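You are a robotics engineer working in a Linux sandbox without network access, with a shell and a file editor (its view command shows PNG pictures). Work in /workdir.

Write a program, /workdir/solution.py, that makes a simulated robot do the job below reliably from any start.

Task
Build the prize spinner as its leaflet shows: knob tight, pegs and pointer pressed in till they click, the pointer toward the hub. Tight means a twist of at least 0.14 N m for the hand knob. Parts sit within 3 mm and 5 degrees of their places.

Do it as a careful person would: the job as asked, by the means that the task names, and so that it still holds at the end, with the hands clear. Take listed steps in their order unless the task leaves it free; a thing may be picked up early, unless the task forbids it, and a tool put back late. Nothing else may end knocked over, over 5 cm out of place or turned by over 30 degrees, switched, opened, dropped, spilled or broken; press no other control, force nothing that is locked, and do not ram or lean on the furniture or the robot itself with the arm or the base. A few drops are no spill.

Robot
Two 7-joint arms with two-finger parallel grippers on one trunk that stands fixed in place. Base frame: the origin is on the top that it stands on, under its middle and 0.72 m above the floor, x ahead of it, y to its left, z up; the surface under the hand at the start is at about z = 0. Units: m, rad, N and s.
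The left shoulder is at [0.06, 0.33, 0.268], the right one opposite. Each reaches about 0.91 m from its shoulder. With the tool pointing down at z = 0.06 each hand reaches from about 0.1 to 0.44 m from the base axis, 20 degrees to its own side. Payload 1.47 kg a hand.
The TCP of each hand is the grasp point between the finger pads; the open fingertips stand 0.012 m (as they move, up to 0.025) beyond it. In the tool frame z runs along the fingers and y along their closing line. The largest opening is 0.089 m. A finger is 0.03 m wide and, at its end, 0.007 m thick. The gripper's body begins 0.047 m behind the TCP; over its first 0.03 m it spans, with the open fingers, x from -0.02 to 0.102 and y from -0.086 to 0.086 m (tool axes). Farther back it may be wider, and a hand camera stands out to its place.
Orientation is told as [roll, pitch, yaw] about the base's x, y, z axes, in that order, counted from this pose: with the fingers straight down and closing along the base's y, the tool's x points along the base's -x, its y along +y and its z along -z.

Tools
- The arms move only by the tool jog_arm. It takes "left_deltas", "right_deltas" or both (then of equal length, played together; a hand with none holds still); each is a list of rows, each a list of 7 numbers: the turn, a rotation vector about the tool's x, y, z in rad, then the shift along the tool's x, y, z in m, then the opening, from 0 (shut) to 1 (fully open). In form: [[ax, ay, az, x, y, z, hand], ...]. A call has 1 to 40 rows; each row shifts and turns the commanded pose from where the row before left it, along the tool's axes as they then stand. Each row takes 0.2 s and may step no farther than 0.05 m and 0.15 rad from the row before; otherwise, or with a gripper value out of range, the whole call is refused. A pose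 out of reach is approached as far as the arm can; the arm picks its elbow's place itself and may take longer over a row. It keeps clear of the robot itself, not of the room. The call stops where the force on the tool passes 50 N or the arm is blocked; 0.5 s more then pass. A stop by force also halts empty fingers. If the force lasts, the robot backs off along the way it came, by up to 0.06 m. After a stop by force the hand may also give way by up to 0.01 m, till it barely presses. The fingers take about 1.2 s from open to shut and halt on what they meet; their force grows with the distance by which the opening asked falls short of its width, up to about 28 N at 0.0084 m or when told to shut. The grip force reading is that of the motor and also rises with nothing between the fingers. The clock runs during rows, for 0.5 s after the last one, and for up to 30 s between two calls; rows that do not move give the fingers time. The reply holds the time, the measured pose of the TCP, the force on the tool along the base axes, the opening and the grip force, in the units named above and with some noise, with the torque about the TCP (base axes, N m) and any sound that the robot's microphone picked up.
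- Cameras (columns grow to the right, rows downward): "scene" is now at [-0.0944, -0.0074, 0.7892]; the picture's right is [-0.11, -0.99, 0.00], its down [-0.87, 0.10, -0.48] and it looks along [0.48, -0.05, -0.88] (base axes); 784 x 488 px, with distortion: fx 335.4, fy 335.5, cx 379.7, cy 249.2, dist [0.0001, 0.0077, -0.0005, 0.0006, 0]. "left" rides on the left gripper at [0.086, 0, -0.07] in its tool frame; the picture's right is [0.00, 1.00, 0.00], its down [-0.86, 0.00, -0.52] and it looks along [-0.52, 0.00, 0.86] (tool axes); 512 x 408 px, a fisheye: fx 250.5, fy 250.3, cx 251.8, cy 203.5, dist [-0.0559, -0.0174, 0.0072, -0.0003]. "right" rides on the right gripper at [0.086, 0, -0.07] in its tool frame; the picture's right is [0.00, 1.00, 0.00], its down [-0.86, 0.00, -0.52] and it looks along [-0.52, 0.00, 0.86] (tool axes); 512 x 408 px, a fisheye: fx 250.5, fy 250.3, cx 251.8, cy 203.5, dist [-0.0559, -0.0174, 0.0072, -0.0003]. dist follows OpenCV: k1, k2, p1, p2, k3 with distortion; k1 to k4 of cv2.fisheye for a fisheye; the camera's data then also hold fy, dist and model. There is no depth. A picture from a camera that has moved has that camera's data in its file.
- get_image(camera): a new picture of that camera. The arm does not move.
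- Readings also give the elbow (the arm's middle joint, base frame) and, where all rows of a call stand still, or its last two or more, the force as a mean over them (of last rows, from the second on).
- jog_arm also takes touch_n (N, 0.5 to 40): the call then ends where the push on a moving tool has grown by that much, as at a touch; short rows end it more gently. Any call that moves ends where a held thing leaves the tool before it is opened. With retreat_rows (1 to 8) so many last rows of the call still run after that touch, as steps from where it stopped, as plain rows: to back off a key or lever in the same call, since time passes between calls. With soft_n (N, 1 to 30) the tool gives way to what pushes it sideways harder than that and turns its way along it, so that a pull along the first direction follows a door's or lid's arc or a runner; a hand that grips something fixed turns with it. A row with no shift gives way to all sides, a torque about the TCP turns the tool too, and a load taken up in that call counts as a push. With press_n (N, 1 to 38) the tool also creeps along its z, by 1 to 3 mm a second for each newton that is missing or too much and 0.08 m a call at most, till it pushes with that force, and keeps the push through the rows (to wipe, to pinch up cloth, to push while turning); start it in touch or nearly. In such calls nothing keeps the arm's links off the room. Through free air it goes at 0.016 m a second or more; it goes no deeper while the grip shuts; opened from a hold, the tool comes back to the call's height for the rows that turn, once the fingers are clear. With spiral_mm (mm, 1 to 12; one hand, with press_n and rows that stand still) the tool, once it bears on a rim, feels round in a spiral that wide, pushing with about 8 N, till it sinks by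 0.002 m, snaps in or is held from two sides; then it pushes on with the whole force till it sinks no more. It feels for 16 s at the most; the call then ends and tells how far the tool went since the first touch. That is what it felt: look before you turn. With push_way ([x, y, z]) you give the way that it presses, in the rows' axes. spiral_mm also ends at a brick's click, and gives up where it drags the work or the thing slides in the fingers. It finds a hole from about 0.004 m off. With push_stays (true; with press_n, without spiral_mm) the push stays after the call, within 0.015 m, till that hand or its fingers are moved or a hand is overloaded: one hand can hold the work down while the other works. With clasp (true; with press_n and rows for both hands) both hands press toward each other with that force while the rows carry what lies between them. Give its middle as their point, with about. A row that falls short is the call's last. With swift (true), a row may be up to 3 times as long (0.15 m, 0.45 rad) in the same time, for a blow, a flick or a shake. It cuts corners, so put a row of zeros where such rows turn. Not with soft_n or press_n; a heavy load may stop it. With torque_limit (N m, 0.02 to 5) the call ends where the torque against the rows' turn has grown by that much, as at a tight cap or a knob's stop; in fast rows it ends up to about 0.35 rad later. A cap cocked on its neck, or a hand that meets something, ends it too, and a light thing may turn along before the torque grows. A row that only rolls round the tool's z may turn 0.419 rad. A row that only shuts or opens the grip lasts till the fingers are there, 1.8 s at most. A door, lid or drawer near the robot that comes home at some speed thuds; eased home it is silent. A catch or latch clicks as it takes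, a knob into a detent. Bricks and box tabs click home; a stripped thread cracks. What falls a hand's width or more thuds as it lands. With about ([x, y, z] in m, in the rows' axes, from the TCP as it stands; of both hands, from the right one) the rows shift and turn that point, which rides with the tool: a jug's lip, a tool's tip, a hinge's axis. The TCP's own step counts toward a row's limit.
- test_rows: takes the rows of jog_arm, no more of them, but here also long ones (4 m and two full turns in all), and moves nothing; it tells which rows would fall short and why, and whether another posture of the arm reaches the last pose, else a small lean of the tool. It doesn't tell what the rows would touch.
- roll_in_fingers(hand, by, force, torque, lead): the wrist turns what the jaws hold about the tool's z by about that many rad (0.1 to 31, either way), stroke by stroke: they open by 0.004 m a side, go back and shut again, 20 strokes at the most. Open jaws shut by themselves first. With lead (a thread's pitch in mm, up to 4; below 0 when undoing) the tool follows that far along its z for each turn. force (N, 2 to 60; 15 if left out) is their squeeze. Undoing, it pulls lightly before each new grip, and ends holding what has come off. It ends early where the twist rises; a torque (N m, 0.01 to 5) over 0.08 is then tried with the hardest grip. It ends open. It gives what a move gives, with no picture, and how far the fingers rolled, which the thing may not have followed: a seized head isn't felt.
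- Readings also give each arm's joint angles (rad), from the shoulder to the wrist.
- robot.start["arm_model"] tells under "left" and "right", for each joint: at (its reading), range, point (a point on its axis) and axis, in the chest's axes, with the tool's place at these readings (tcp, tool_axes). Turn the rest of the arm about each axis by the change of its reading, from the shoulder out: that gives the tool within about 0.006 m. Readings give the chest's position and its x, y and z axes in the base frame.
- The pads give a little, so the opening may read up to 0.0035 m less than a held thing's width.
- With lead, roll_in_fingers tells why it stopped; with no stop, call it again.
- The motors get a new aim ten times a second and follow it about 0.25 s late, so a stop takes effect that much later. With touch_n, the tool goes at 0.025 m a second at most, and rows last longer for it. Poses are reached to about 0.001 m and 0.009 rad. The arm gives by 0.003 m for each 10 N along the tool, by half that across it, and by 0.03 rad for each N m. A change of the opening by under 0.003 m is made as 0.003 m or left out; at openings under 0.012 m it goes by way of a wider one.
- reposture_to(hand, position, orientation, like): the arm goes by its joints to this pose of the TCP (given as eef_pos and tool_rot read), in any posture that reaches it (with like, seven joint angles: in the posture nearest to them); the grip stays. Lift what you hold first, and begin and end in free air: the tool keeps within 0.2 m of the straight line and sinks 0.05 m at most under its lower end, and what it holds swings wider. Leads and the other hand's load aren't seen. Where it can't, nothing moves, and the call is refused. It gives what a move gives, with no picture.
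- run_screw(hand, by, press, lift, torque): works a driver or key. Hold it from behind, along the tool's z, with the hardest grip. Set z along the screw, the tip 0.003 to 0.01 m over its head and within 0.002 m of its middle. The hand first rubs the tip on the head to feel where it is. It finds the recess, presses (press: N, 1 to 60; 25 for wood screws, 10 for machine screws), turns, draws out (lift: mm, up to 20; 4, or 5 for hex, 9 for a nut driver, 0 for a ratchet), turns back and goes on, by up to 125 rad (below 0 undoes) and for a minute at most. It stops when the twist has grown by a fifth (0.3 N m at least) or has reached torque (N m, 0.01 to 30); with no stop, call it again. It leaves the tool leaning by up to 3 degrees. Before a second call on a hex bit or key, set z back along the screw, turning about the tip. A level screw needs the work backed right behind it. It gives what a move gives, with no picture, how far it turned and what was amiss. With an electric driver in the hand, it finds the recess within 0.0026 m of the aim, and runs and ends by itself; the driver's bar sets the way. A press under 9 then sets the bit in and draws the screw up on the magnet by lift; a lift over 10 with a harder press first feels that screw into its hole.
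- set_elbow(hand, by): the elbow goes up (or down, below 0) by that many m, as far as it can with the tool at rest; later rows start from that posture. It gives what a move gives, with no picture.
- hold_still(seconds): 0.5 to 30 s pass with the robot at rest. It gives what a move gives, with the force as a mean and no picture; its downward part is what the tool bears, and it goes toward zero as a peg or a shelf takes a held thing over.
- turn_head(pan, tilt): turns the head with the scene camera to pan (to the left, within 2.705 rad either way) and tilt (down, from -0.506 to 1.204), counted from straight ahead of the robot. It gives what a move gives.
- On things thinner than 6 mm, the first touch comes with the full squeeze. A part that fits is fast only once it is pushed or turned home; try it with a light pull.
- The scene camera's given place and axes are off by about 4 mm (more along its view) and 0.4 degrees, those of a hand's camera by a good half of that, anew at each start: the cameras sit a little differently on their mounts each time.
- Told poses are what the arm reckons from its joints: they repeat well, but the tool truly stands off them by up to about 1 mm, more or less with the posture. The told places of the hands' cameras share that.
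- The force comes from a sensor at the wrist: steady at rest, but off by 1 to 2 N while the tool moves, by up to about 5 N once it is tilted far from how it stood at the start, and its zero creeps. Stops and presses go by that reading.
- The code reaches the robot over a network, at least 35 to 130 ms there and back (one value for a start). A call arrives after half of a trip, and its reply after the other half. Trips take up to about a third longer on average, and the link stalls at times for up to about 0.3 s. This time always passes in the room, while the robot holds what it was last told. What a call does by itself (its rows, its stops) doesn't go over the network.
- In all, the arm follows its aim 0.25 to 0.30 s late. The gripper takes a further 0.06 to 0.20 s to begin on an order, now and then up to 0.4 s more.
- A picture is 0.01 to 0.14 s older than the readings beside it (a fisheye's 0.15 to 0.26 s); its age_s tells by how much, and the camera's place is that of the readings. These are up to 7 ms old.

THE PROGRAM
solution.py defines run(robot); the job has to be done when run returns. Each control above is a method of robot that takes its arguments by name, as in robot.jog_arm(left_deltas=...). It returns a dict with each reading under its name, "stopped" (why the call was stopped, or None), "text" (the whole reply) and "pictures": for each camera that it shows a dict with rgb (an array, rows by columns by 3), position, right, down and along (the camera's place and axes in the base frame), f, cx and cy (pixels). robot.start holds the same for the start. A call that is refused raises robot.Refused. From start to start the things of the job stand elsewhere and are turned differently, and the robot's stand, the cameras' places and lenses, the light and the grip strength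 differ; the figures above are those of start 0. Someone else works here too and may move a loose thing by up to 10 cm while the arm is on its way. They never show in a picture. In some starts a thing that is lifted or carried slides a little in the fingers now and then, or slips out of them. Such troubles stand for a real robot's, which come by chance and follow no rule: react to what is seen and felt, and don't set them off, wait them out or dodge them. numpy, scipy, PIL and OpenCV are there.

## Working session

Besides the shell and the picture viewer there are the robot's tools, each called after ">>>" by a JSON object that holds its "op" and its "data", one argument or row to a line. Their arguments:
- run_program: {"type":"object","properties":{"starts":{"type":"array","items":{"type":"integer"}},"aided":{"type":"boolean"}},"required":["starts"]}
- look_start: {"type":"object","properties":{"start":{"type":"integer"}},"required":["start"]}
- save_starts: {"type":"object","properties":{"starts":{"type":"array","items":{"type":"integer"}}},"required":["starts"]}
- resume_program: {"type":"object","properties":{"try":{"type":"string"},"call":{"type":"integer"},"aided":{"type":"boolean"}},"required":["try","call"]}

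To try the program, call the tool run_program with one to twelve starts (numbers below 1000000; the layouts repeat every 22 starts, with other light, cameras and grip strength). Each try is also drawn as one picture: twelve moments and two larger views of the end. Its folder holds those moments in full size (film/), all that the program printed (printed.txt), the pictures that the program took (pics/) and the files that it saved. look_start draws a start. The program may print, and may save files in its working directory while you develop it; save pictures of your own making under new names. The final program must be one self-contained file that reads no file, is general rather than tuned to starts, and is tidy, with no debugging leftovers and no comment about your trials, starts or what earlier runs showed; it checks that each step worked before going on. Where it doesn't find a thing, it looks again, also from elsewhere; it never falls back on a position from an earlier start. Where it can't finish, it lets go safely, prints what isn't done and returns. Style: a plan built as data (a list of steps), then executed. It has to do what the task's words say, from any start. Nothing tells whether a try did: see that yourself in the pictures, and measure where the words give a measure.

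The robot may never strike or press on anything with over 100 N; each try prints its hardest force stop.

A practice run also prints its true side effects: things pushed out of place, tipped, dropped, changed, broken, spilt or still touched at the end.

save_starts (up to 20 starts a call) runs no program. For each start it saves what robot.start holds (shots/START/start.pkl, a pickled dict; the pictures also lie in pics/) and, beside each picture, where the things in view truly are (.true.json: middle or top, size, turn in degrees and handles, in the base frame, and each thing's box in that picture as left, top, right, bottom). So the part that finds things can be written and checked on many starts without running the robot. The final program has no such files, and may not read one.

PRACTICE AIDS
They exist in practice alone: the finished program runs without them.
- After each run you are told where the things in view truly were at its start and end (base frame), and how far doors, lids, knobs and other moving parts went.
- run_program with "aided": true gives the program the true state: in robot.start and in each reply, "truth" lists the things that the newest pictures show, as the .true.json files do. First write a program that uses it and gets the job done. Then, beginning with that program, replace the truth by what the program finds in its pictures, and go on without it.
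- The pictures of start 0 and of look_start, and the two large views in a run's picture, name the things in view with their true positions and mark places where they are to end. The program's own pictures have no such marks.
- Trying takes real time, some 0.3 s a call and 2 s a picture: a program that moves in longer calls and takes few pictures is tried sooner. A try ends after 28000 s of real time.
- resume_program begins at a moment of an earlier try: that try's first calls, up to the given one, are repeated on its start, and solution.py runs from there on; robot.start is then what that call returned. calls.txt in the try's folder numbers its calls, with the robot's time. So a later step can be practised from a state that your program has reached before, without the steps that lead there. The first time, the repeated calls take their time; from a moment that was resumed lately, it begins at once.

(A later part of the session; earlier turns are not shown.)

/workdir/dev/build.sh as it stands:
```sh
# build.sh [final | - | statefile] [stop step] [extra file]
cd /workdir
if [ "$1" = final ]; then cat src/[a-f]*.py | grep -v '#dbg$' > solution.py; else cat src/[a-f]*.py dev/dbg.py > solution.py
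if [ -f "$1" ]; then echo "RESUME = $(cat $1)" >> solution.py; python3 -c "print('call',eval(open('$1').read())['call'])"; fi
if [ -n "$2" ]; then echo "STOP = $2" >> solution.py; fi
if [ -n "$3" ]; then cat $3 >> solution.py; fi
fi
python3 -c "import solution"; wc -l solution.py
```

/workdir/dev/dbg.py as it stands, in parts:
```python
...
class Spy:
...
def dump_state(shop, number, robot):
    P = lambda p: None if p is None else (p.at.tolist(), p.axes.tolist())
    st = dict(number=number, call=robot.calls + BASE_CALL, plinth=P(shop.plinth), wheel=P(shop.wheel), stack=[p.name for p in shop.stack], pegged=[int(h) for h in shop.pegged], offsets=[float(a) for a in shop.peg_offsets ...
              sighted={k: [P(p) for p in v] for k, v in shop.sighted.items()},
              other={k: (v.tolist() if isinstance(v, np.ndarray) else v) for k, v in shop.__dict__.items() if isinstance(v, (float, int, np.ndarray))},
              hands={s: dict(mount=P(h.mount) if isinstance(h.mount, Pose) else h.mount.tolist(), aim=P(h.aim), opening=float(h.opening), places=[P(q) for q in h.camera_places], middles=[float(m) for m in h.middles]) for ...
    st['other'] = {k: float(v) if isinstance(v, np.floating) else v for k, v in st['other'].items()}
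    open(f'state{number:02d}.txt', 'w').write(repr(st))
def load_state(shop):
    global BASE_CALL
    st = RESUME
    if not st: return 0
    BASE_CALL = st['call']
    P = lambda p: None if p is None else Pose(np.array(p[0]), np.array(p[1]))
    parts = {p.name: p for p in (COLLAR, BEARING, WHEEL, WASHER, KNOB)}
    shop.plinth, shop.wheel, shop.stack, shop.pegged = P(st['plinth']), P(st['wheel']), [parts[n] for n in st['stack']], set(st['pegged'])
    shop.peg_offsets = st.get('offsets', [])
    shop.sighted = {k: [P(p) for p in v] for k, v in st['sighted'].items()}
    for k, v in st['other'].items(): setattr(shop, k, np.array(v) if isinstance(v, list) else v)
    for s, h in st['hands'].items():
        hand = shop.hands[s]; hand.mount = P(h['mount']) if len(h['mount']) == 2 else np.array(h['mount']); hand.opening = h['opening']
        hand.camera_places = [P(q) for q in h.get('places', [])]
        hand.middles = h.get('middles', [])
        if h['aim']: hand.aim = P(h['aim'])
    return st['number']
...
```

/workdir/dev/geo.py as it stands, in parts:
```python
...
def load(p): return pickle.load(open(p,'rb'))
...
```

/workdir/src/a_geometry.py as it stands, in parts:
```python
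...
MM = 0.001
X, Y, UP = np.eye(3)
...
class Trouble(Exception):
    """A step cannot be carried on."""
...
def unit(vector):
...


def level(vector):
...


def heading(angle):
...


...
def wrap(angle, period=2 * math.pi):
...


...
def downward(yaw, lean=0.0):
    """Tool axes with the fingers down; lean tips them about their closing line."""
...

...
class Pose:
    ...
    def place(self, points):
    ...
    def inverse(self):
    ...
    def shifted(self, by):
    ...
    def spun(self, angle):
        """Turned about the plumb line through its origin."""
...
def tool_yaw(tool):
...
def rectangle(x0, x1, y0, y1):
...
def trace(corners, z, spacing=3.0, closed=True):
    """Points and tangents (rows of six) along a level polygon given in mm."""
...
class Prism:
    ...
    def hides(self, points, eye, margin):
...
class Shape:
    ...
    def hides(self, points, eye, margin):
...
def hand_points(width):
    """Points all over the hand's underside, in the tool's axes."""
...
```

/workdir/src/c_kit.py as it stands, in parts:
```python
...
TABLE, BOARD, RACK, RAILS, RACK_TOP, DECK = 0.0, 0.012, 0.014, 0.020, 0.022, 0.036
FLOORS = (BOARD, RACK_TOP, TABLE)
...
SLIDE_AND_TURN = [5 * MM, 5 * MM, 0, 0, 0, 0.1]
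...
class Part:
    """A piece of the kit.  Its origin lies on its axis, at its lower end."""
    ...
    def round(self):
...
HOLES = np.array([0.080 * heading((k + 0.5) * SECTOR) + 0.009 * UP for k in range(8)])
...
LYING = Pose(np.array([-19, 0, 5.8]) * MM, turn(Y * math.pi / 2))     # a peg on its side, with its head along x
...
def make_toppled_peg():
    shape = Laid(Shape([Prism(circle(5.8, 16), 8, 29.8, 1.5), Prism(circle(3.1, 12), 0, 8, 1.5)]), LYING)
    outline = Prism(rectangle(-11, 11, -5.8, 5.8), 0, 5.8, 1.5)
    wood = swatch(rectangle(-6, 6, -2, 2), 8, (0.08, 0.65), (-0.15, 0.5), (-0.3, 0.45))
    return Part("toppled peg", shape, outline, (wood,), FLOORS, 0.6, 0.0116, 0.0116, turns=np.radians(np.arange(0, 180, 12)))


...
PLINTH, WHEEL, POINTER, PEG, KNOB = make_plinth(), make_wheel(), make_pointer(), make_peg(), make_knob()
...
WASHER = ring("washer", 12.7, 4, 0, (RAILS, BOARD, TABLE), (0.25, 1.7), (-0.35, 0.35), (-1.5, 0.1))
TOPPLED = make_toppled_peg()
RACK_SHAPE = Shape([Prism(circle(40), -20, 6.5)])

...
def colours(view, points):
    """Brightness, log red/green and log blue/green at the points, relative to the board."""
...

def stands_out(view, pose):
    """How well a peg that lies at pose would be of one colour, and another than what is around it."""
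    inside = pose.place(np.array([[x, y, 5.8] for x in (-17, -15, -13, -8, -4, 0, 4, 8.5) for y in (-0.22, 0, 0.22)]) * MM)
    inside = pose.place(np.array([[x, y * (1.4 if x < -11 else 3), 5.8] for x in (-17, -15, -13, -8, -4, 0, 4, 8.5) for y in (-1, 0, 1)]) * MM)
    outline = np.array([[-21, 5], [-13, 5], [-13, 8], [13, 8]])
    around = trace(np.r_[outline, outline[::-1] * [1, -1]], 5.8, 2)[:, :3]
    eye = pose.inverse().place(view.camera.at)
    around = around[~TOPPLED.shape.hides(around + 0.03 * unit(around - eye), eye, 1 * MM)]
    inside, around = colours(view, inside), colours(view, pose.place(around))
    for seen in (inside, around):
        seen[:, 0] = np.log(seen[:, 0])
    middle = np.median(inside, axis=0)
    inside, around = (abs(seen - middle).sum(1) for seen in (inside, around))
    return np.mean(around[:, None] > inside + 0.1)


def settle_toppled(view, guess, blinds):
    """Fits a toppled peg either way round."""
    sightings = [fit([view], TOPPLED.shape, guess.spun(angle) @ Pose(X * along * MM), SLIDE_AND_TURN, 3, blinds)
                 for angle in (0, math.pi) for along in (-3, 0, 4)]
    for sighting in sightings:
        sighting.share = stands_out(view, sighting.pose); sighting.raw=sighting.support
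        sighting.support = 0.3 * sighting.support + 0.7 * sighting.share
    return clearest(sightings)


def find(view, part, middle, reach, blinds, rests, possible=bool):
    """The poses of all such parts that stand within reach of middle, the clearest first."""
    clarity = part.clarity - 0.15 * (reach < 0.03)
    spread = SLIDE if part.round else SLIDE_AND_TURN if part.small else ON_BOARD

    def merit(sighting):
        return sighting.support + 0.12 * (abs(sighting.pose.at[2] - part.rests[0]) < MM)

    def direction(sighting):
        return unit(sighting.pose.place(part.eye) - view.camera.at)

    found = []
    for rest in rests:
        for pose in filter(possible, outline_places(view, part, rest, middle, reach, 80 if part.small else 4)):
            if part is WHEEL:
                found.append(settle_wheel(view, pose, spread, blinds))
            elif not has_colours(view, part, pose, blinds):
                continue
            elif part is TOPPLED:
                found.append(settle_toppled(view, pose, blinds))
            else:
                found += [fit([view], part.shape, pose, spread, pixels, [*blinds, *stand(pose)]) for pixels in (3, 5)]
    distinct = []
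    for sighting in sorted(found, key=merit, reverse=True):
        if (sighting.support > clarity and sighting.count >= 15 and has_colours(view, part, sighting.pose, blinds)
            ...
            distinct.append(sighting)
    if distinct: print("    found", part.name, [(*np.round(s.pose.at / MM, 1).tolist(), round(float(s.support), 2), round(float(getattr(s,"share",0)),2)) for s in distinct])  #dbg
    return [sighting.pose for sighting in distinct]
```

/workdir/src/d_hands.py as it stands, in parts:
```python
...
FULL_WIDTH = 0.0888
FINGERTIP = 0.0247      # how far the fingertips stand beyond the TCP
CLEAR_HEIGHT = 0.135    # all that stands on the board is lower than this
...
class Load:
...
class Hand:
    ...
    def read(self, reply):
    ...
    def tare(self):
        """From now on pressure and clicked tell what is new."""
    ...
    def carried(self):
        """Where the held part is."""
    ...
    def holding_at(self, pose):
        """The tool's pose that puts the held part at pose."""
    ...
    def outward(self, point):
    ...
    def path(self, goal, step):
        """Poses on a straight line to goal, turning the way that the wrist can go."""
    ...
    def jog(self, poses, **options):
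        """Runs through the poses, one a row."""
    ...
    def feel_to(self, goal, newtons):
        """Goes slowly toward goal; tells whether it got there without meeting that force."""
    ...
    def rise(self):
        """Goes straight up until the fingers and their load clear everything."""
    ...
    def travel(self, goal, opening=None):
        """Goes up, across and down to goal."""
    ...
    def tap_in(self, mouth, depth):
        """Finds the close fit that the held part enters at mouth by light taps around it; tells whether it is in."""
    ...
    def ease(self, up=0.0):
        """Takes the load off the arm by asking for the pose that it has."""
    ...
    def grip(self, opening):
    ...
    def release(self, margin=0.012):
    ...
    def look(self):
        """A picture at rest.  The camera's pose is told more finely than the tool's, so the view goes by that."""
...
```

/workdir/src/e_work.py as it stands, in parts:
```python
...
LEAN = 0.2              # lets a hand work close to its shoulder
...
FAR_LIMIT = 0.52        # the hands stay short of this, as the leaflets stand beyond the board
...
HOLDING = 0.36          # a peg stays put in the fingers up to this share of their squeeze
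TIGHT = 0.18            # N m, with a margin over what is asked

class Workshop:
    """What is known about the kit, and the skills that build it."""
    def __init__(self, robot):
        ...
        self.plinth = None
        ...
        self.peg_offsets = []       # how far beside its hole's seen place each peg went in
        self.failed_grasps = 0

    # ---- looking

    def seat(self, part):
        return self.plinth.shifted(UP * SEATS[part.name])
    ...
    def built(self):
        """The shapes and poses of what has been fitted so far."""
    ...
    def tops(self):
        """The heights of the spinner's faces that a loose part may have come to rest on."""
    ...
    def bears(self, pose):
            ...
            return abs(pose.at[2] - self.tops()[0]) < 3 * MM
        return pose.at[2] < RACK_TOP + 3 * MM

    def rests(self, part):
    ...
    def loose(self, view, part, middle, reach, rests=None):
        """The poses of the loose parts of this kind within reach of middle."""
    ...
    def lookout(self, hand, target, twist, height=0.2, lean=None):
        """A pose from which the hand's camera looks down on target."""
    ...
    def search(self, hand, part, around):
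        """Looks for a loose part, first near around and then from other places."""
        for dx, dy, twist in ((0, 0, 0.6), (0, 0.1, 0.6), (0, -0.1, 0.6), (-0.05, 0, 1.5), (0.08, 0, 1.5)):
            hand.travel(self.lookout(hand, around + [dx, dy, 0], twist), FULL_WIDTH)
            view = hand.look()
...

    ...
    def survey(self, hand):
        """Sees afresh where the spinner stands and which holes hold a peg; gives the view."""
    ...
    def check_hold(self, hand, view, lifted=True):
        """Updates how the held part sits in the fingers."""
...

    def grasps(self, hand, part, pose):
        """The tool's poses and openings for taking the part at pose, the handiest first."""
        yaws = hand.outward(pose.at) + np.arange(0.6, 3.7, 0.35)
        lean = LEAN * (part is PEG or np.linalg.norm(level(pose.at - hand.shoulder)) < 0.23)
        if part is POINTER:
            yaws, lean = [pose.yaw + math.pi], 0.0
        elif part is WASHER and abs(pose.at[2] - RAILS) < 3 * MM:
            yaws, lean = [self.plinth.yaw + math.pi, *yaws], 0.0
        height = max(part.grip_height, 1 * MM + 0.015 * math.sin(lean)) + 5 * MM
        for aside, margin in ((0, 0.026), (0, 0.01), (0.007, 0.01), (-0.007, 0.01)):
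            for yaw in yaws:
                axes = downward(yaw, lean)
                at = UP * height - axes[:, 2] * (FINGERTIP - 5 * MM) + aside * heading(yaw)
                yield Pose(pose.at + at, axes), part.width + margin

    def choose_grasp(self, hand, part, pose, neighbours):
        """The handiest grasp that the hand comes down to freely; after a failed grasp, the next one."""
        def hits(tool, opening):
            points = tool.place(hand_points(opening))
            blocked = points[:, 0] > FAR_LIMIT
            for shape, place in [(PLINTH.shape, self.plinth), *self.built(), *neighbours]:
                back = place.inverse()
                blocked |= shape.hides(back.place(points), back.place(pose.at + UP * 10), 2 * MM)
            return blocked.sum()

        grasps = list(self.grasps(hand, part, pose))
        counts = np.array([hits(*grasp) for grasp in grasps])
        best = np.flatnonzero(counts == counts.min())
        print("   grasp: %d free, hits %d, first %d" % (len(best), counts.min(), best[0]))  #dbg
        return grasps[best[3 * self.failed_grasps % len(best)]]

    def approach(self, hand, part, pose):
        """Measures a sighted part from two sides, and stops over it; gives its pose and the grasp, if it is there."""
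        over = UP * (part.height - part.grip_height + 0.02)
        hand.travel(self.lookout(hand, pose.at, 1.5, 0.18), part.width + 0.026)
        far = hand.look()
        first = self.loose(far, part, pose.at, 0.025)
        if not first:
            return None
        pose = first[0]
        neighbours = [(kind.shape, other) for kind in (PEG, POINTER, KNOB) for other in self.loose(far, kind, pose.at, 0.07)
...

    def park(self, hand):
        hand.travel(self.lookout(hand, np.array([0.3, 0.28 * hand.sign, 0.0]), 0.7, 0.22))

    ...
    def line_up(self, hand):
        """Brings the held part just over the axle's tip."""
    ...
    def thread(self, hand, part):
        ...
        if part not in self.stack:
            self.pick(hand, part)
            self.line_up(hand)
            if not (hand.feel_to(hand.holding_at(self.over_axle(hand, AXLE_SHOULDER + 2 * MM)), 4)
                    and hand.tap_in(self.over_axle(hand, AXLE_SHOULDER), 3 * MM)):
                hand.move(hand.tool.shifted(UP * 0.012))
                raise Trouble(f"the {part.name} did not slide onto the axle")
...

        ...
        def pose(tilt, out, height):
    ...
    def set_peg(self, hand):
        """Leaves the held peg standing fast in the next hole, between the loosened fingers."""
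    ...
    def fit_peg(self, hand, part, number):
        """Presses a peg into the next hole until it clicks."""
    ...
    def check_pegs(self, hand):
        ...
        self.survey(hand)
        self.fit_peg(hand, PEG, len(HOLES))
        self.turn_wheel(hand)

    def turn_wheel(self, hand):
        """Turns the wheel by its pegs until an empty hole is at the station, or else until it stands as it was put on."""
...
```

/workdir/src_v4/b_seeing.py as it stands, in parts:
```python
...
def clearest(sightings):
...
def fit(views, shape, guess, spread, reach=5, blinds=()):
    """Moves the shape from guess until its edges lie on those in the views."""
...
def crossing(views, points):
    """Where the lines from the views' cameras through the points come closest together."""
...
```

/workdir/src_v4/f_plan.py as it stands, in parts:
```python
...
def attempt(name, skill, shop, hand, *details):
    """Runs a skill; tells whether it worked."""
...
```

```bash
cd /workdir && python3 - <<'EOF'
s=open('src/c_kit.py').read()
a=s.index('def stands_out'); b=s.index('def find(')
s=s[:a]+'''def stands_out(view, pose):
    """The share of a toppled peg's surroundings that differ from it, and of its spigot that does not."""
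    outline = np.array([[-21, 5], [-13, 5], [-13, 8], [13, 8]])
    around = trace(np.r_[outline, outline[::-1] * [1, -1]], 5.8, 2)[:, :3]
    eye = pose.inverse().place(view.camera.at)
    around = around[~TOPPLED.shape.hides(around + 0.03 * unit(around - eye), eye, 1 * MM)]
    body, around, spigot = (colours(view, pose.place(points)) for points in (TOPPLED.swatches[0][0], around, SPIGOT))
    middle = np.median(body, axis=0)
    def differs(seen):
        return abs(np.log(seen[:, 0] / middle[0])) + 2 * abs(seen[:, 1:] - middle[1:]).sum(1)
    return np.mean(differs(around) > max(0.45, np.median(differs(spigot)) + 0.1))


def settle_toppled(view, guess, blinds):
    """Fits a toppled peg either way round."""
    sightings = [fit([view], TOPPLED.shape, guess.spun(angle) @ Pose(X * along * MM), SLIDE_AND_TURN, 3, blinds)
                 for angle in (0, math.pi) for along in (-3, 0, 4)]
    for sighting in sightings:
        sighting.share = stands_out(view, sighting.pose)
        sighting.support *= sighting.share ** 2
    return clearest(sightings)


'''+s[b:]
s=s.replace("(0.08, 0.65), (-0.15, 0.5), (-0.3, 0.45))\n    return Part(\"toppled peg\", shape, outline, (wood,), FLOORS, 0.6,","(0.08, 0.55), (0, 0.5), (-0.1, 0.45))\n    return Part(\"toppled peg\", shape, outline, (wood,), FLOORS, 0.45,")
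s=s.replace("RACK_SHAPE =","SPIGOT = trace(rectangle(-17.5, -14.5, -1, 1), 5.8)[:, :3]\nRACK_SHAPE =")
open('src/c_kit.py','w').write(s)
EOF
OMP_NUM_THREADS=1 python3 dev/x7.py
```

```text
040_start0 28 3.8s ok(0.89/1.0)(443:1 dz-0 y1/0) ok(0.82/0.98)(278:1 dz-0 y1/0) ok(0.73/1.0)(244:1 dz-0 y1/0) ok(0.73/1.0)(328:2 dz-0 y0/0) ok(0.73/0.92)(258:1 dz-10 y1/0) ok(0.8/0.95)(446:2 dz10 y-0/0) ok(0.75/1.0)(270:0 dz1 y1/0) FALSE(0.51/0.97)[ 388 -228    6]  MISS [[389, -117, 42]]
040_start0 29 3.2s ok(0.89/1.0)(258:1 dz-10 y-1/0) ok(0.97/1.0)(443:1 dz-12 y1/0) ok(0.74/1.0)(278:1 dz-0 y-1/0) ok(0.82/1.0)(270:1 dz1 y1/0) ok(0.64/0.98)(244:3 dz-0 y1/0)  MISS [[389, -117, 42]]
040_start0 30 5.7s ok(0.87/1.0)(446:1 dz-0 y0/0) ok(0.84/1.0)(328:1 dz-0 y1/0) ok(0.82/1.0)(443:1 dz-0 y0/0) ok(0.8/0.98)(258:1 dz-10 y2/0) ok(0.73/1.0)(278:0 dz-0 y-2/0) ok(0.73/0.97)(244:0 dz-0 y0/0) ok(0.73/0.95)(270:1 dz1 y12/0) ok(0.51/1.0)(389:5 dz1 y168/0)  MISS []
040_start0 31 4.3s ok(0.91/1.0)(258:0 dz-10 y-0/0) ok(0.86/1.0)(328:1 dz-0 y0/0) ok(0.8/0.97)(446:1 dz-0 y-0/0) ok(0.79/1.0)(443:1 dz-0 y1/0) ok(0.78/0.97)(244:0 dz-0 y0/0) ok(0.73/1.0)(270:1 dz1 y17/0)  MISS [[278, -194, 18], [389, -117, 42]]
040_start0 32 3.3s ok(0.8/1.0)(443:1 dz-0 y1/0) ok(0.91/1.0)(446:2 dz-12 y1/0) ok(0.77/0.98)(278:2 dz-0 y-1/0) ok(0.71/0.98)(244:3 dz-0 y1/0) ok(0.81/1.0)(270:2 dz1 y2/0) ok(0.6/0.95)(328:3 dz-0 y1/0) FALSE(0.57/1.0)[ 563 -149   18] FALSE(0.49/0.86)[ 563 -161   18]  MISS [[389, -117, 42]]
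040_start0 33 5.0s ok(0.93/1.0)(446:1 dz-0 y0/0) ok(0.82/1.0)(278:1 dz-0 y0/0) ok(0.92/1.0)(328:1 dz-12 y0/0) ok(0.8/1.0)(443:1 dz-0 y0/0) ok(0.79/0.95)(258:1 dz-10 y-1/0) FALSE(0.75/1.0)[ 592 -159   18] ok(0.69/1.0)(244:0 dz-0 y2/0) FALSE(0.69/1.0)[ 562 -140   18] FALSE(0.59/0.97)[ 551 -174   28]  MISS [[389, -117, 42]]
040_start0 34 4.7s ok(0.91/1.0)(258:1 dz-10 y0/0) ok(0.88/1.0)(328:1 dz-0 y0/0) ok(0.85/1.0)(446:1 dz-0 y1/0) ok(0.8/1.0)(278:5 dz-0 y178/0) ok(0.76/1.0)(443:1 dz-0 y2/0) ok(0.74/0.97)(244:1 dz-0 y-0/0) FALSE(0.5/1.0)[ 550 -161   28]  MISS [[270, -136, 74], [389, -117, 42]]
040_start0 35 3.4s ok(0.95/1.0)(258:1 dz-10 y1/0) ok(0.86/1.0)(328:1 dz-0 y0/0) ok(0.83/1.0)(244:0 dz-0 y2/0) ok(0.91/1.0)(446:1 dz-12 y-0/0) ok(0.79/1.0)(443:1 dz-0 y1/0)  MISS [[389, -117, 42]]
040_start0 36 3.9s ok(0.9/1.0)(244:1 dz-0 y0/0) ok(0.88/1.0)(443:2 dz-0 y-0/0) ok(0.76/0.98)(278:1 dz-0 y0/0) ok(0.72/1.0)(270:2 dz1 y1/0)  MISS [[389, -117, 42]]
040_start0 37 3.0s ok(0.9/1.0)(258:2 dz-10 y-0/0) ok(0.83/1.0)(443:1 dz-0 y1/0) ok(0.74/0.98)(278:1 dz-0 y-0/0) ok(0.64/0.94)(244:5 dz-0 y2/0) ok(0.75/1.0)(270:1 dz1 y-0/0)  MISS [[389, -117, 42]]
039_start6 49 1.7s   MISS []
039_start6 91 2.0s ok(0.77/0.97)(285:1 dz-6 y-147/32)  MISS []
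039_start6 92 2.3s ok(0.62/0.92)(285:4 dz-6 y-147/32) ok(0.62/1.0)(285:2 dz-18 y42/32)  MISS []
039_start6 94 3.3s ok(0.79/1.0)(285:0 dz-6 y-146/32) FALSE(0.48/0.88)[ 362 -255   28]  MISS []
039_start6 99 2.1s ok(0.63/1.0)(285:2 dz-6 y33/32)  MISS []
038_start0 92 3.7s ok(0.78/0.97)(249:0 dz-0 y179/0)  MISS []
038_start0 93 2.4s ok(0.79/1.0)(249:2 dz-0 y179/0) FALSE(0.45/0.93)[ 374 -230   28]  MISS []
039_start5 39 3.3s   MISS []
039_start7 39 3.6s FALSE(0.45/0.87)[ 360 -223   18]  MISS []
```

```bash
cd /workdir && python3 - <<'EOF'
def sub(f,a,b):
    s=open(f).read(); assert s.count(a)==1,(f,a,s.count(a)); open(f,'w').write(s.replace(a,b))
f='src/c_kit.py'
s=open(f).read()
a=s.index('def stands_out'); b=s.index('def find(')
s=s[:a]+'''def stands_out(view, pose):
    """The share of a toppled peg's surroundings that differ more from its body than its spigot does."""
    outline = np.array([[-21, 5], [-13, 5], [-13, 8], [13, 8]])
    around = trace(np.r_[outline, outline[::-1] * [1, -1]], 5.8, 2)[:, :3]
    eye = pose.inverse().place(view.camera.at)
    around = around[~TOPPLED.shape.hides(around + 0.03 * unit(around - eye), eye, 1 * MM)]
    spigot = trace(rectangle(-17.5, -14.5, -1, 1), 5.8)[:, :3]
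    body = np.median(colours(view, pose.place(TOPPLED.swatches[0][0])), axis=0)

    def difference(points):
        seen = colours(view, pose.place(points))
        return abs(np.log(seen[:, 0] / body[0])) + 2 * abs(seen[:, 1:] - body[1:]).sum(1)

    return np.mean(difference(around) > max(0.45, np.median(difference(spigot)) + 0.1))


def settle_toppled(view, guess, blinds):
    """Fits a toppled peg either way round."""
    sightings = [fit([view], TOPPLED.shape, guess.spun(angle) @ Pose(X * along * MM), SLIDE_AND_TURN, 3, blinds)
                 for angle in (0, math.pi) for along in (-3, 0, 4)]
    for sighting in sightings:
        sighting.support *= stands_out(view, sighting.pose) ** 2
    return clearest(sightings)


'''+s[b:]
open(f,'w').write(s)
sub(f,"SPIGOT = trace(rectangle(-17.5, -14.5, -1, 1), 5.8)[:, :3]\n","")
sub(f,"(0.08, 0.55), (0, 0.5), (-0.1, 0.45))\n    return Part(\"toppled peg\", shape, outline, (wood,), FLOORS, 0.45,","(0.08, 0.55), (-0.1, 0.5), (-0.1, 0.45))\n    return Part(\"toppled peg\", shape, outline, (wood,), FLOORS, 0.55,")
sub(f,', round(float(getattr(s,"share",0)),2))',')')
sub(f,"clarity = part.clarity - 0.15 * (reach < 0.03)","clarity = part.clarity - (0.05 if part is TOPPLED else 0.15) * (reach < 0.03)")

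f='src/e_work.py'
sub(f,'''TIGHT = 0.18 ''','''RECLINE = 1.05          # the lean at which a toppled peg is taken to be stood up
TIGHT = 0.18 ''')
sub(f,'''        self.failed_grasps = 0

    # ---- looking''','''        self.failed_grasps = 0
        self.bench = None           # a free place on the board
        self.slid = np.zeros(3)     # how far the spinner has been slid out of the way

    # ---- looking''')
sub(f,'''        return pose.at[2] < RACK_TOP + 3 * MM
''','''        return pose.at[2] < RACK_TOP + 3 * MM and pose.at[0] < FAR_LIMIT
''')
sub(f,'''(-0.05, 0, 1.5), (0.08, 0, 1.5)):''','''(-0.05, 0, 1.5), (0.08, 0, 1.5),
                              (0, -0.2 * hand.sign, 2.4)):''')
s=open(f).read()
a=s.index('    def grasps('); b=s.index('    def park(')
s=s[:a]+'''    def grasps(self, hand, part, pose):
        """The tool's poses and openings for taking the part at pose, the handiest first."""
        yaws = hand.outward(pose.at) + np.arange(0.6, 3.7, 0.35).reshape(3, 3).T.ravel()
        lean = LEAN * (part is PEG or np.linalg.norm(level(pose.at - hand.shoulder)) < 0.23)
        if part is POINTER:
            yaws, lean = [pose.yaw + math.pi], 0.0
        elif part is WASHER and abs(pose.at[2] - RAILS) < 3 * MM:
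            yaws, lean = [self.plinth.yaw + math.pi, *yaws], 0.0
        elif part is TOPPLED:
            yaws = [yaw for yaw in (pose.yaw, pose.yaw + math.pi) if abs(wrap(yaw - hand.outward(pose.at))) > 0.5]
            lean = 0.0
            if np.linalg.norm(pose.at - self.bench.at) < 0.025 and abs(wrap(pose.yaw - self.bench.yaw)) < 0.3:
                corner = Pose(pose.at + UP * MM, downward(pose.yaw, RECLINE))
                yield corner @ Pose(np.array([FINGER_WIDTH / 2, 0, -FINGERTIP])), part.width + 0.016
        height = max(part.grip_height, 1 * MM + FINGER_WIDTH / 2 * math.sin(lean)) + 5 * MM
        for aside, margin in ((0, 0.026), (0, 0.01), (0.007, 0.01), (-0.007, 0.01)):
            for yaw in yaws:
                axes = downward(yaw, lean)
                at = UP * height - axes[:, 2] * (FINGERTIP - 5 * MM) + aside * heading(yaw)
                yield Pose(pose.at + at, axes), part.width + margin

    def choose_grasp(self, hand, part, pose, obstacles):
        """The handiest grasp that the hand comes down to freely, if any; after a failed grasp, the next one."""
        def is_free(tool, opening):
            points = tool.place(hand_points(opening))
            return points[:, 0].max() < FAR_LIMIT and not any(
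                shape.hides(place.inverse().place(points), place.inverse().place(pose.at + UP * 10), 2 * MM).any()
                for shape, place in obstacles)

        free = [grasp for grasp in self.grasps(hand, part, pose) if is_free(*grasp)]
        print("   grasp: %d free" % len(free), self.failed_grasps)  #dbg
        return free[self.failed_grasps % len(free)] if free else None

    def hover(self, hand, part, pose, neighbours):
        """Goes over the part with a grasp that is free, and gives that; else it tries to make room."""
        choice = self.choose_grasp(hand, part, pose, [(PLINTH.shape, self.plinth), *self.built(), *neighbours])
        if choice:
            grasp, opening = choice
            hand.travel(grasp.shifted(UP * (part.height - part.grip_height + 0.02)), opening)
            return grasp
        beside = self.wheel and self.plinth.inverse().place(pose.at)[1] < -0.09
        if beside and not self.slid.any() and self.choose_grasp(hand, part, pose, neighbours):
            self.slide_spinner(hand, 0.06 * self.plinth.axes[:, 1])
        return None

    def approach(self, hand, part, pose):
        """Measures a sighted part from two sides, and stops over it; gives its pose and the grasp, if it is there."""
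        hand.travel(self.lookout(hand, pose.at, 1.5, 0.18), part.width + 0.026)
        far = hand.look()
        first = self.loose(far, part, pose.at, 0.025)
        if not first:
            return None
        pose = first[0]
        neighbours = [(kind.shape, other) for kind in (PEG, POINTER, KNOB) for other in self.loose(far, kind, pose.at, 0.07)
                      if np.linalg.norm(level(other.at - pose.at)) > (0.02 if part is TOPPLED else 0.01)]
        if not self.hover(hand, part, pose, neighbours):
            return None
        near = hand.look()
        second = self.loose(near, part, pose.at, 0.02)
        if second and part.small:
            foot = crossing([far, near], [pose.place(part.eye), second[0].place(part.eye)]) - part.eye
            print("   foot", foot / MM)  #dbg
            misses = abs(np.array(self.rests(part)) + self.height_error - foot[2])
            misses[0] -= 2 * MM
            second = self.loose(near, part, foot, 0.008, [self.rests(part)[misses.argmin()]])
        if not second:
            return None
        pose = Pose(second[0].at).spun(second[0].yaw)
        grasp = self.hover(hand, part, pose, neighbours)
        return grasp and (pose.shifted(UP * self.height_error * (pose.at[2] < self.tops()[0] - MM)), grasp)

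    def take(self, hand, part, pose, grasp):
        """Goes down to the grasp and lifts the part; tells whether the hand has it."""
        opening = hand.opening
        if hand.feel_to(grasp, 6) or hand.tool.at[2] < grasp.at[2] + 1.5 * MM:
            hand.grip(0.0)
            print("  gripped", hand.width, (hand.tool.at - grasp.at) / MM)  #dbg
            if -0.004 < hand.width - part.width < 0.0025:
                view = hand.look()
                pose = pose.spun(wrap(tool_yaw(view.tool) - pose.yaw) * part.round)
                hold = view.tool.inverse() @ pose
                hand.load, hand.lost_at = Load(part, hold.shifted(-Y * hold.at[1]), pose), None
                print("   centred by", hold.at[1] / MM)  #dbg
                if part not in (PEG, TOPPLED, POINTER):
                    self.check_hold(hand, view, lifted=False)
        if not hand.load:
            hand.grip(opening)
        hand.rise()
        return bool(hand.load)

    def pick(self, hand, part):
        """Takes up a loose part, unless the hand holds it already."""
        if hand.load:
            return
        around = np.array([0.32, 0.28 * hand.sign, 0.0]) if hand.lost_at is None else hand.lost_at
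        hand.lost_at = around
        for _ in range(6):
            if not self.sighted.get(part.name):
                self.search(hand, part, around)
            pose = self.sighted[part.name].pop(0)
            found = self.approach(hand, part, pose)
            if found and self.take(hand, part, *found):
                self.failed_grasps = 0
                return
            self.failed_grasps += bool(found)
            around, self.sighted[part.name] = pose.at, []
        raise Trouble(f"the {part.name} could not be picked up")

    def put_back(self, hand):
        """Sets down what the hand holds at its home, and clears the hand away."""
        if hand.load:
            home = hand.load.home
            hand.travel(hand.holding_at(home.shifted(UP * 0.02)))
            if hand.load.part.rests[0] == RACK and abs(home.at[2] - self.height_error - RACK) < MM:
                hand.tap_in(home.shifted(UP * (RACK_TOP - RACK)), 3 * MM)
            hand.feel_to(hand.aim.shifted(UP * (home.at[2] - hand.carried.at[2] - 2 * MM)), 2.5)
            print("   put back", (hand.carried.at - home.at) / MM, hand.stopped)  #dbg
            hand.release(0.006)
        hand.rise()

    def slide_spinner(self, hand, by):
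        """Slides the whole spinner over the board, holding it by the wheel's hub."""
        self.survey(hand)
        hub = Pose(self.wheel.at + UP * (WHEEL.grip_height + 2 * MM + FINGERTIP), downward(self.plinth.yaw + 2.4))
        hand.travel(hub.shifted(UP * 0.04), WHEEL.width + 0.02)
        if not hand.feel_to(hub, 5):
            raise Trouble("the fingers met the knob")
        hand.grip(0.0)
        free = hand.feel_to(hub.shifted(by), 15)
        print("  slide", free, (hand.tool.at - hub.at) / MM, hand.force, hand.width)  #dbg
        hand.ease()
        hand.grip(WHEEL.width + 0.02)
        moved = level(hand.tool.at - hub.at)
        self.wheel, self.plinth, self.slid = self.wheel.shifted(moved), self.plinth.shifted(moved), self.slid + moved
        self.survey(hand)

    def stand_up(self, hand):
        """Lays a toppled peg on the bench, takes it there from behind its head, and turns it upright."""
        for _ in range(4):
            self.pick(hand, TOPPLED)
            reclined = hand.tool.axes[2, 2] > -math.cos(RECLINE / 2)
            standing = self.bench.spun(math.pi)
            hand.load.home = (standing @ LYING.inverse() if reclined else self.bench).shifted(UP * self.height_error)
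            self.put_back(hand)
            hand.lost_at = self.bench.at
            if reclined:
                self.sighted["peg"] = [standing]
                return
            self.sighted[TOPPLED.name] = [self.bench]
        raise Trouble("the peg does not stay as it is laid")

    def pick_peg(self, hand):
        """Takes up a peg.  When one was lost it may have toppled, and is stood up first."""
        if not hand.load and hand.lost_at is not None:
            attempt("look for a toppled peg", Workshop.stand_up, self, hand)
        if hand.load and hand.load.part is TOPPLED:
            self.put_back(hand)
        self.pick(hand, PEG)

'''+s[b:]
open(f,'w').write(s)
sub(f,'''        self.pick(hand, part)
        self.line_up(hand)
        hand.tare()
''','''        self.pick(hand, part)
        self.bench = self.bench or Pose(level(hand.load.home.at) + 0.03 * X + UP * BOARD).spun(-math.pi / 2)
        self.line_up(hand)
        hand.tare()
''')
sub(f,'''                self.pick(hand, part)
                self.set_peg(hand)
''','''                self.pick_peg(hand)
                self.set_peg(hand)
''')
sub(f,'''        self.fit_peg(hand, PEG, len(HOLES))
''','''        self.fit_peg(hand, PEG, len(HOLES))
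        if np.linalg.norm(self.slid) > 0.01:
            self.slide_spinner(hand, -self.slid)
''')
sub('src/d_hands.py','''FINGERTIP = 0.0247 ''','''FINGER_WIDTH = 0.03
FINGERTIP = 0.0247 ''')
sub('dev/dbg.py',"plinth=P(shop.plinth),","bench=P(shop.bench), plinth=P(shop.plinth),")
sub('dev/dbg.py',"    shop.peg_offsets = ","    shop.bench = P(st['bench']) if 'bench' in st else shop.plinth and Pose(level(shop.plinth.place(np.array([.122,-.2385,0])))+UP*BOARD).spun(-math.pi/2)\n    shop.peg_offsets = ")
EOF
cat > dev/e_up.py <<'EOF'
def _run(robot):
    robot = Spy(robot); shop = Workshop(robot); load_state(shop); hand = shop.hands['right']
    hand.lost_at = np.array(AT)
    attempt('stand', Workshop.stand_up, shop, hand)
    attempt('pick', Workshop.pick, shop, hand, PEG)
EOF
(echo "AT=[.33,-.34,0]"; cat dev/e_up.py) > /tmp/e.py; sh dev/build.sh runs/040_start0/state40.txt 99 /tmp/e.py; tail -3 runs/040_start0/calls.txt
```

```text
call 309
1708 solution.py
307 633.0 s get_image
308 635.0 s jog_arm
309 635.5 s get_image
```

```bash
cd /workdir && ls runs | tail -3 && grep -c "def stand_up" solution.py && tail -8 solution.py | cut -c1-200
```

```text
039_start8
039_start9
040_start0
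1
RESUME = {'number': 40, 'call': 309, 'plinth': ([0.27871121056457115, -0.08440884487972115, 0.037077680189608275], [[0.9999827588445798, 0.005872138757126876, 0.0], [-0.005872138757126876, 0.999982758
STOP = 99
AT=[.33,-.34,0]
def _run(robot):
    robot = Spy(robot); shop = Workshop(robot); load_state(shop); hand = shop.hands['right']
    hand.lost_at = np.array(AT)
    attempt('stand', Workshop.stand_up, shop, hand)
    attempt('pick', Workshop.pick, shop, hand, PEG)
```

>>> {"op": "resume_program", "data": {
  "try": "040_start0",
  "call": 309,
  "aided": true
}}

```text
start 0: the program ran to its end; ended at 919 s after 111 calls; force stops 0; side effects: none; picture: runs/041_start0/film.png
truly, at the start (base frame, m): spinner plinth middle [0.304, -0.084, 0.055], turned -91.0 degrees; axle collar middle [0.233, 0.322, 0.019], turned -91.0 degrees; thrust bearing middle [0.232, 0.247, 0.017], turned -91.0 degrees; thick washer middle [0.366, -0.402, 0.022], turned -91.0 degrees; painted wheel middle [0.405, 0.268, 0.026], turned -91.0 degrees; wheel peg middle [0.222, -0.228, 0.029], turned -1.0 degrees; wheel peg middle [0.222, -0.286, 0.029], turned -1.0 degrees; wheel peg middle [0.221, -0.344, 0.029], turned -1.0 degrees; wheel peg middle [0.221, -0.402, 0.029], turned -1.0 degrees; wheel peg middle [0.282, -0.228, 0.029], turned -1.0 degrees; wheel peg middle [0.282, -0.286, 0.029], turned -1.0 degrees; wheel peg middle [0.281, -0.344, 0.029], turned -1.0 degrees; wheel peg middle [0.281, -0.402, 0.029], turned -1.0 degrees; hand knob middle [0.367, -0.324, 0.023], turned -1.0 degrees; wheel pointer middle [0.366, -0.244, 0.046], turned -91.0 degrees; spinner board middle [0.344, -0.034, 0.013], turned -91.0 degrees
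truly, at the end (base frame, m): spinner plinth middle [0.304, -0.077, 0.055], turned -92.0 degrees; thick washer middle [0.279, -0.076, 0.088], turned -146.0 degrees; painted wheel middle [0.279, -0.077, 0.072], turned -92.0 degrees; wheel peg middle [0.323, -0.34, 0.018], turned -10.0 degrees; wheel peg middle [0.243, -0.192, 0.018], turned 3.0 degrees; wheel peg middle [0.281, -0.183, 0.018], turned -64.0 degrees; wheel peg middle [0.286, -0.202, 0.018], turned -88.0 degrees; wheel peg middle [0.236, -0.31, 0.028], turned 29.0 degrees; wheel peg middle [0.386, -0.112, 0.042], turned 62.0 degrees; wheel peg middle [0.441, -0.19, 0.018], turned 22.0 degrees; wheel peg middle [0.445, -0.318, 0.018], turned -15.0 degrees; hand knob middle [0.279, -0.076, 0.102], turned 95.0 degrees; wheel pointer middle [0.366, -0.244, 0.046], turned -91.0 degrees; spinner board middle [0.344, -0.034, 0.013], turned -91.0 degrees; leaflet middle [0.632, 0.17, 0.133], turned -90.0 degrees; leaflet middle [0.626, -0.291, 0.133], turned -92.0 degrees
```

```bash
cd /workdir && D='survey|follow|plinth yaw' python3 dev/sum.py runs/041_start0 | cut -c1-220 | head -130
```

```text
 T look 0 [355, -324, 201] []
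 found toppled peg [(324.3, -337.4, 12, 0.88), (232.9, -305.5, 12, 0.84), (439.6, -186.6, 12, 0.8), (242.4, -190.5, 12, 0.78), (447.2, -314.4, 12, 0.77), (276, -193.2, 22, 0.72), (258.5, -183.7, 12, 0.57), (288.7, -201.5
 T look 1 [270, -167, 181] []
 found toppled peg [(281.8, -201.7, 12, 0.8), (277.4, -185, 12, 0.76)]
 grasp: 0 free 0
 grasp: 4 free 0
 T look 2 [279, -54, 210] []
   > <slide False [-0.09 8.18 0.52] [-2. 5.2 0.3] 0.03>
 resync right [0.2 -2.4 0.5] [0.00 -0.00 -0.00]
 T look 3 [279, -47, 209] []
 T look 4 [288, -166, 199] []
 found toppled peg [(441.2, -185.6, 12, 0.94), (243.8, -189.2, 12, 0.86), (282.2, -202.2, 12, 0.86), (235.4, -310.8, 12, 0.76), (277.7, -185.5, 12, 0.74), (326.1, -336, 12, 0.68), (377.6, -229.2, 12, 0.64), (458.3, -316.
 T look 5 [401, -287, 180] []
 found toppled peg [(446.7, -314.4, 12, 0.85)]
 found pointer [(372.4, -244.3, 14, 0.92)]
 grasp: 0 free 0
 T look 6 [401, -299, 200] []
 found toppled peg [(324.2, -337.5, 12, 0.93), (242.3, -189.6, 12, 0.85), (446.8, -314.8, 12, 0.81), (230.8, -306.6, 12, 0.8), (439.8, -187.4, 12, 0.78), (273.6, -178.3, 0, 0.88), (286, -195.1, 0, 0.59)]
 T look 7 [270, -152, 181] []
 found toppled peg [(277.8, -185.4, 12, 0.87), (282.3, -202.2, 12, 0.79), (247.5, -198.3, 22, 0.71)]
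 grasp: 0 free 0
 T look 8 [284, -150, 200] []
 found toppled peg [(243.7, -189.2, 12, 0.88), (282.2, -202.4, 12, 0.86), (449.7, -183.7, 0, 0.95), (326, -334.7, 12, 0.59), (273, -189.2, 22, 0.58)]
 T look 9 [399, -155, 179] []
 found toppled peg [(440.4, -186.7, 12, 0.85)]
 found pointer [(373, -244.8, 14, 0.9)]
 grasp: 0 free 0
 T look 10 [400, -159, 200] []
 found toppled peg [(277.6, -186, 12, 0.93), (440.4, -186.6, 12, 0.9), (243.2, -189.8, 12, 0.84), (282.4, -202.9, 12, 0.83), (449, -310.5, 12, 0.62)]
 T look 11 [270, -160, 180] []
 found toppled peg [(282.3, -202.2, 12, 0.9), (277.9, -185.4, 12, 0.9)]
 grasp: 0 free 0
 T look 12 [289, -158, 200] []
 found toppled peg [(440.9, -185.8, 12, 0.97), (243.7, -189.3, 12, 0.91), (281.9, -202.2, 12, 0.87), (325.8, -335.9, 12, 0.7), (278.6, -183, 0, 0.72), (377.4, -229.6, 12, 0.59), (457.8, -317.1, 0, 0.65)]
 T look 13 [270, -157, 180] []
 found toppled peg [(277.8, -185.2, 12, 0.93), (282.2, -202.1, 12, 0.81)]
 grasp: 0 free 0
stand: the toppled peg could not be picked up
 T look 14 [356, -325, 199] []
 T look 15 [348, -216, 199] []
 T look 16 [360, -434, 199] []
 T look 17 [283, -311, 200] []
 found peg [(235.7, -309.7, 22, 0.89)]
 T look 18 [270, -280, 179] []
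 found peg [(234, -305.3, 14, 0.86), (239.4, -315, 12, 0.78)]
 grasp: 36 free 0
 T look 19 [237, -303, 86] [('peg', 236, -310, 28, 90)]
 T look 20 [270, -290, 200] []
 T look 21 [270, -181, 200] []
 T look 22 [270, -405, 200] []
 T look 23 [270, -280, 200] []
 T look 24 [316, -280, 200] []
 found peg [(324.8, -334.6, 14, 0.89)]
 T look 25 [328, -305, 180] []
 found peg [(324.5, -337, 14, 0.89)]
 found peg [(324.5, -337, 14, 0.89)]
 grasp: 36 free 0
 T look 26 [328, -335, 86] []
 T look 27 [350, -318, 200] []
 found peg [(233.9, -305.9, 14, 0.88)]
 T look 28 [270, -276, 180] []
 found peg [(234.1, -305.3, 14, 0.83)]
 grasp: 36 free 0
 T look 29 [238, -302, 86] [('peg', 236, -310, 28, 90)]
 T look 30 [270, -286, 200] []
 T look 31 [269, -178, 199] []
 T look 32 [270, -401, 200] []
 T look 33 [271, -276, 200] []
 T look 34 [314, -276, 200] []
 found peg [(325, -333.7, 12, 0.88)]
 T look 35 [327, -304, 179] []
 found peg [(324.5, -337, 14, 0.88)]
 grasp: 36 free 0
 T look 36 [328, -335, 86] []
 T look 37 [350, -317, 200] []
 T look 38 [343, -209, 200] []
 T look 39 [354, -428, 200] []
 T look 40 [278, -304, 200] []
 found peg [(234, -305.9, 14, 0.89)]
 T look 41 [270, -276, 180] []
 found peg [(234.3, -305.6, 14, 0.85)]
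 grasp: 36 free 0
 T look 42 [238, -303, 86] [('peg', 236, -310, 28, 90)]
 T look 43 [270, -286, 200] []
 T look 44 [270, -178, 200] []
 found peg [(243.4, -188.7, 12, 0.9)]
 T look 45 [270, -164, 180] []
pick: the peg could not be picked up
```

View /workdir/runs/041_start0/film.png

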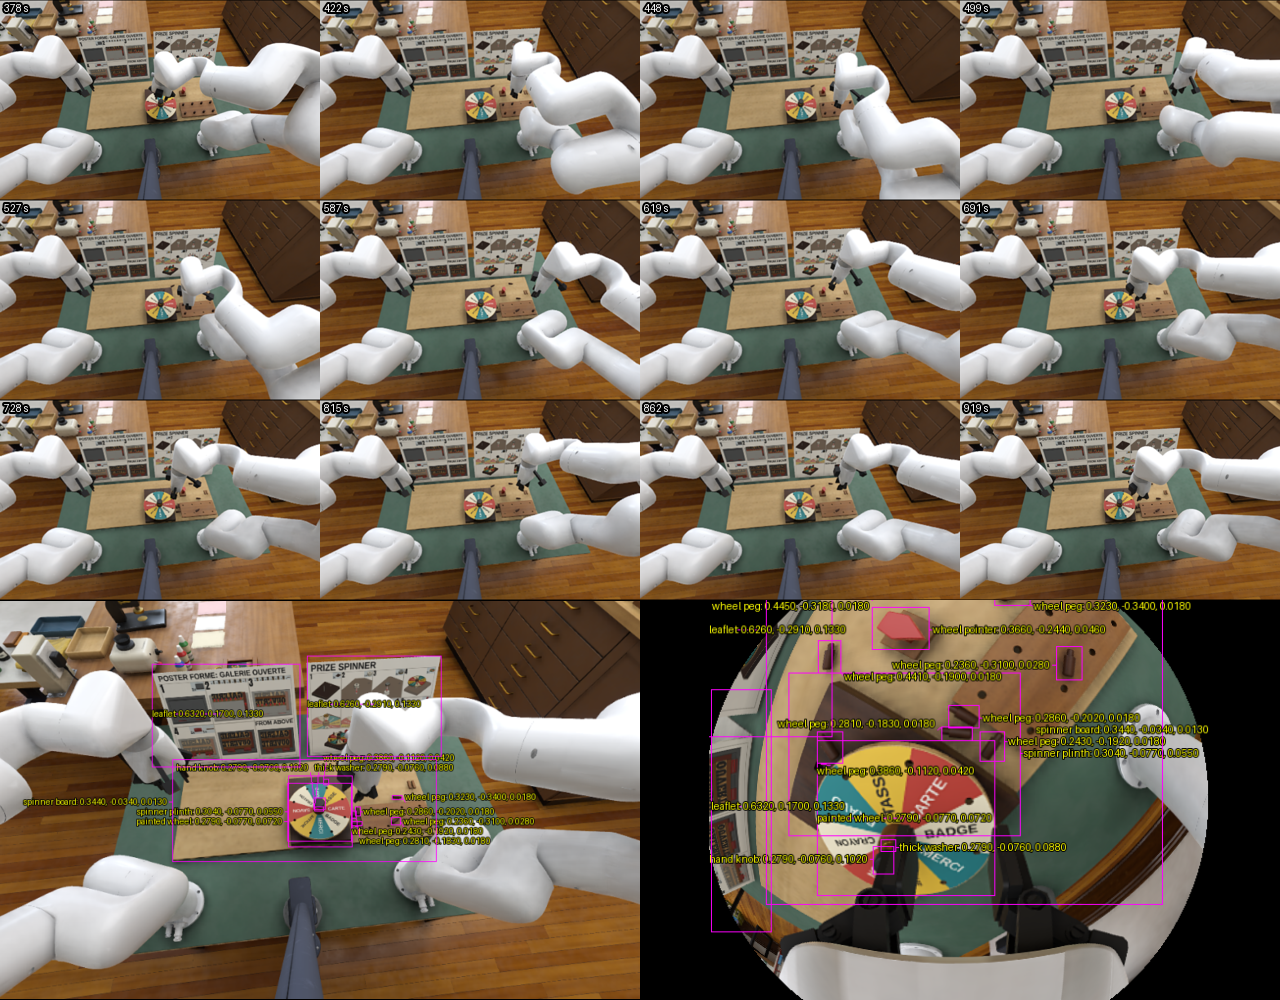

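```bash
cd /workdir && grep -v '^$' runs/041_start0/printed.txt | grep -B4 -A2 "slide" | cut -c1-400; sed -n 1,20p runs/041_start0/calls.txt | tail -5; grep -n "" runs/041_start0/calls.txt | sed -n 316,328p; python3 - <<'EOF'
import pickle,glob,json
for t in json.load(open(glob.glob('/workdir/shots/0/**/*scene.true.json',recursive=True)[0])):
    if 'leaflet' in t['name'] or 'plinth' in t['name']: print(t)
EOF
```

```text
   survey 5 False 0.00 0.11
   survey 6 False 0.00 0.08
   survey 7 False 0.00 0.26
   plinth yaw -0.23
  slide False [-0.0918  8.181   0.5223] [-2.   5.2  0.3] 0.0355
   resync right [ 0.2 -2.4  0.5] [ 0.0087 -0.0053 -0.005 ]
   T look 3 [279.0, -47.0, 209.0] []
16 23.6 s get_image
17 26.9 s jog_arm
18 28.1 s jog_arm
19 28.5 s get_image
20 29.5 s jog_arm
316:316 657.7 s jog_arm
317:317 658.5 s jog_arm
318:318 661.2 s jog_arm
319:319 662.6 s jog_arm
320:320 664.1 s jog_arm
321:321 664.8 s jog_arm
322:322 666.4 s jog_arm
323:323 667.6 s jog_arm
324:324 668.3 s jog_arm
325:325 670.2 s jog_arm
326:326 670.7 s get_image
327:327 672.4 s jog_arm
328:328 672.9 s get_imageTraceback (most recent call last):
  File "<stdin>", line 3, in <module>
TypeError: string indices must be integers, not 'str'
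```

```bash
cd /workdir && cat > dev/e_drag.py <<'EOF'
def _run(robot):
    robot = Spy(robot); shop = Workshop(robot); load_state(shop); hand = shop.hands['right']; self=shop
    hub = Pose(self.wheel.at + UP * (WHEEL.grip_height + 2 * MM + FINGERTIP), downward(self.plinth.yaw + 2.4))
    hand.travel(hub.shifted(UP * 0.04), WHEEL.width + 0.02)
    print(hand.feel_to(hub, 5), hand.force)
    hand.grip(0.0); print('gripped',hand.force,hand.torque)
    for i in range(1,11):
        hand.jog([hub.shifted(Y*0.002*i)]); print(i,(hand.tool.at-hub.at)/MM,hand.force,hand.torque)
    for i in range(2):
        a=hand.aim; hand.jog([a.shifted(Y*0.002*k) for k in range(1,11)],touch_n=[15,25][i]); print((hand.tool.at-hub.at)/MM,hand.force,hand.torque,hand.stopped)
    a=hand.aim; hand.jog(hand.path(hub,.004)); print((hand.tool.at-hub.at)/MM,hand.force,hand.torque,hand.stopped)
    hand.ease(); hand.grip(.055); hand.rise(); hand.look()
EOF
sh dev/build.sh runs/040_start0/state40.txt 99 dev/e_drag.py; python3 - <<'EOF'
import pickle,glob,json
j=json.load(open(glob.glob('/workdir/shots/0/**/*scene.true.json',recursive=True)[0]))
for t in (j['things'] if 'things' in j else j.values()):
    if 'leaflet' in str(t)[:40]: print(t)
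EOF
```

```text
call 309
1714 solution.py
```

>>> {"op": "resume_program", "data": {
  "try": "040_start0",
  "call": 309,
  "aided": true
}}

```text
start 0: the program ran to its end; ended at 663 s after 21 calls; force stops 0; side effects: none; picture: runs/042_start0/film.png
truly, at the start (base frame, m): spinner plinth middle [0.304, -0.084, 0.055], turned -91.0 degrees; axle collar middle [0.233, 0.322, 0.019], turned -91.0 degrees; thrust bearing middle [0.232, 0.247, 0.017], turned -91.0 degrees; thick washer middle [0.366, -0.402, 0.022], turned -91.0 degrees; painted wheel middle [0.405, 0.268, 0.026], turned -91.0 degrees; wheel peg middle [0.222, -0.228, 0.029], turned -1.0 degrees; wheel peg middle [0.222, -0.286, 0.029], turned -1.0 degrees; wheel peg middle [0.221, -0.344, 0.029], turned -1.0 degrees; wheel peg middle [0.221, -0.402, 0.029], turned -1.0 degrees; wheel peg middle [0.282, -0.228, 0.029], turned -1.0 degrees; wheel peg middle [0.282, -0.286, 0.029], turned -1.0 degrees; wheel peg middle [0.281, -0.344, 0.029], turned -1.0 degrees; wheel peg middle [0.281, -0.402, 0.029], turned -1.0 degrees; hand knob middle [0.367, -0.324, 0.023], turned -1.0 degrees; wheel pointer middle [0.366, -0.244, 0.046], turned -91.0 degrees; spinner board middle [0.344, -0.034, 0.013], turned -91.0 degrees
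truly, at the end (base frame, m): spinner plinth middle [0.306, -0.084, 0.055], turned -91.0 degrees; thick washer middle [0.281, -0.083, 0.088], turned -164.0 degrees; painted wheel middle [0.281, -0.083, 0.072], turned -110.0 degrees; wheel peg middle [0.323, -0.34, 0.018], turned -10.0 degrees; wheel peg middle [0.243, -0.192, 0.018], turned 3.0 degrees; wheel peg middle [0.281, -0.183, 0.018], turned -64.0 degrees; wheel peg middle [0.286, -0.202, 0.018], turned -88.0 degrees; wheel peg middle [0.236, -0.31, 0.028], turned 29.0 degrees; wheel peg middle [0.39, -0.119, 0.042], turned 64.0 degrees; wheel peg middle [0.441, -0.19, 0.018], turned 22.0 degrees; wheel peg middle [0.445, -0.317, 0.018], turned -15.0 degrees; hand knob middle [0.281, -0.084, 0.102], turned 95.0 degrees; wheel pointer middle [0.366, -0.244, 0.046], turned -91.0 degrees; spinner board middle [0.344, -0.034, 0.013], turned -91.0 degrees; leaflet middle [0.632, 0.17, 0.133], turned -90.0 degrees; leaflet middle [0.626, -0.291, 0.133], turned -92.0 degrees
```

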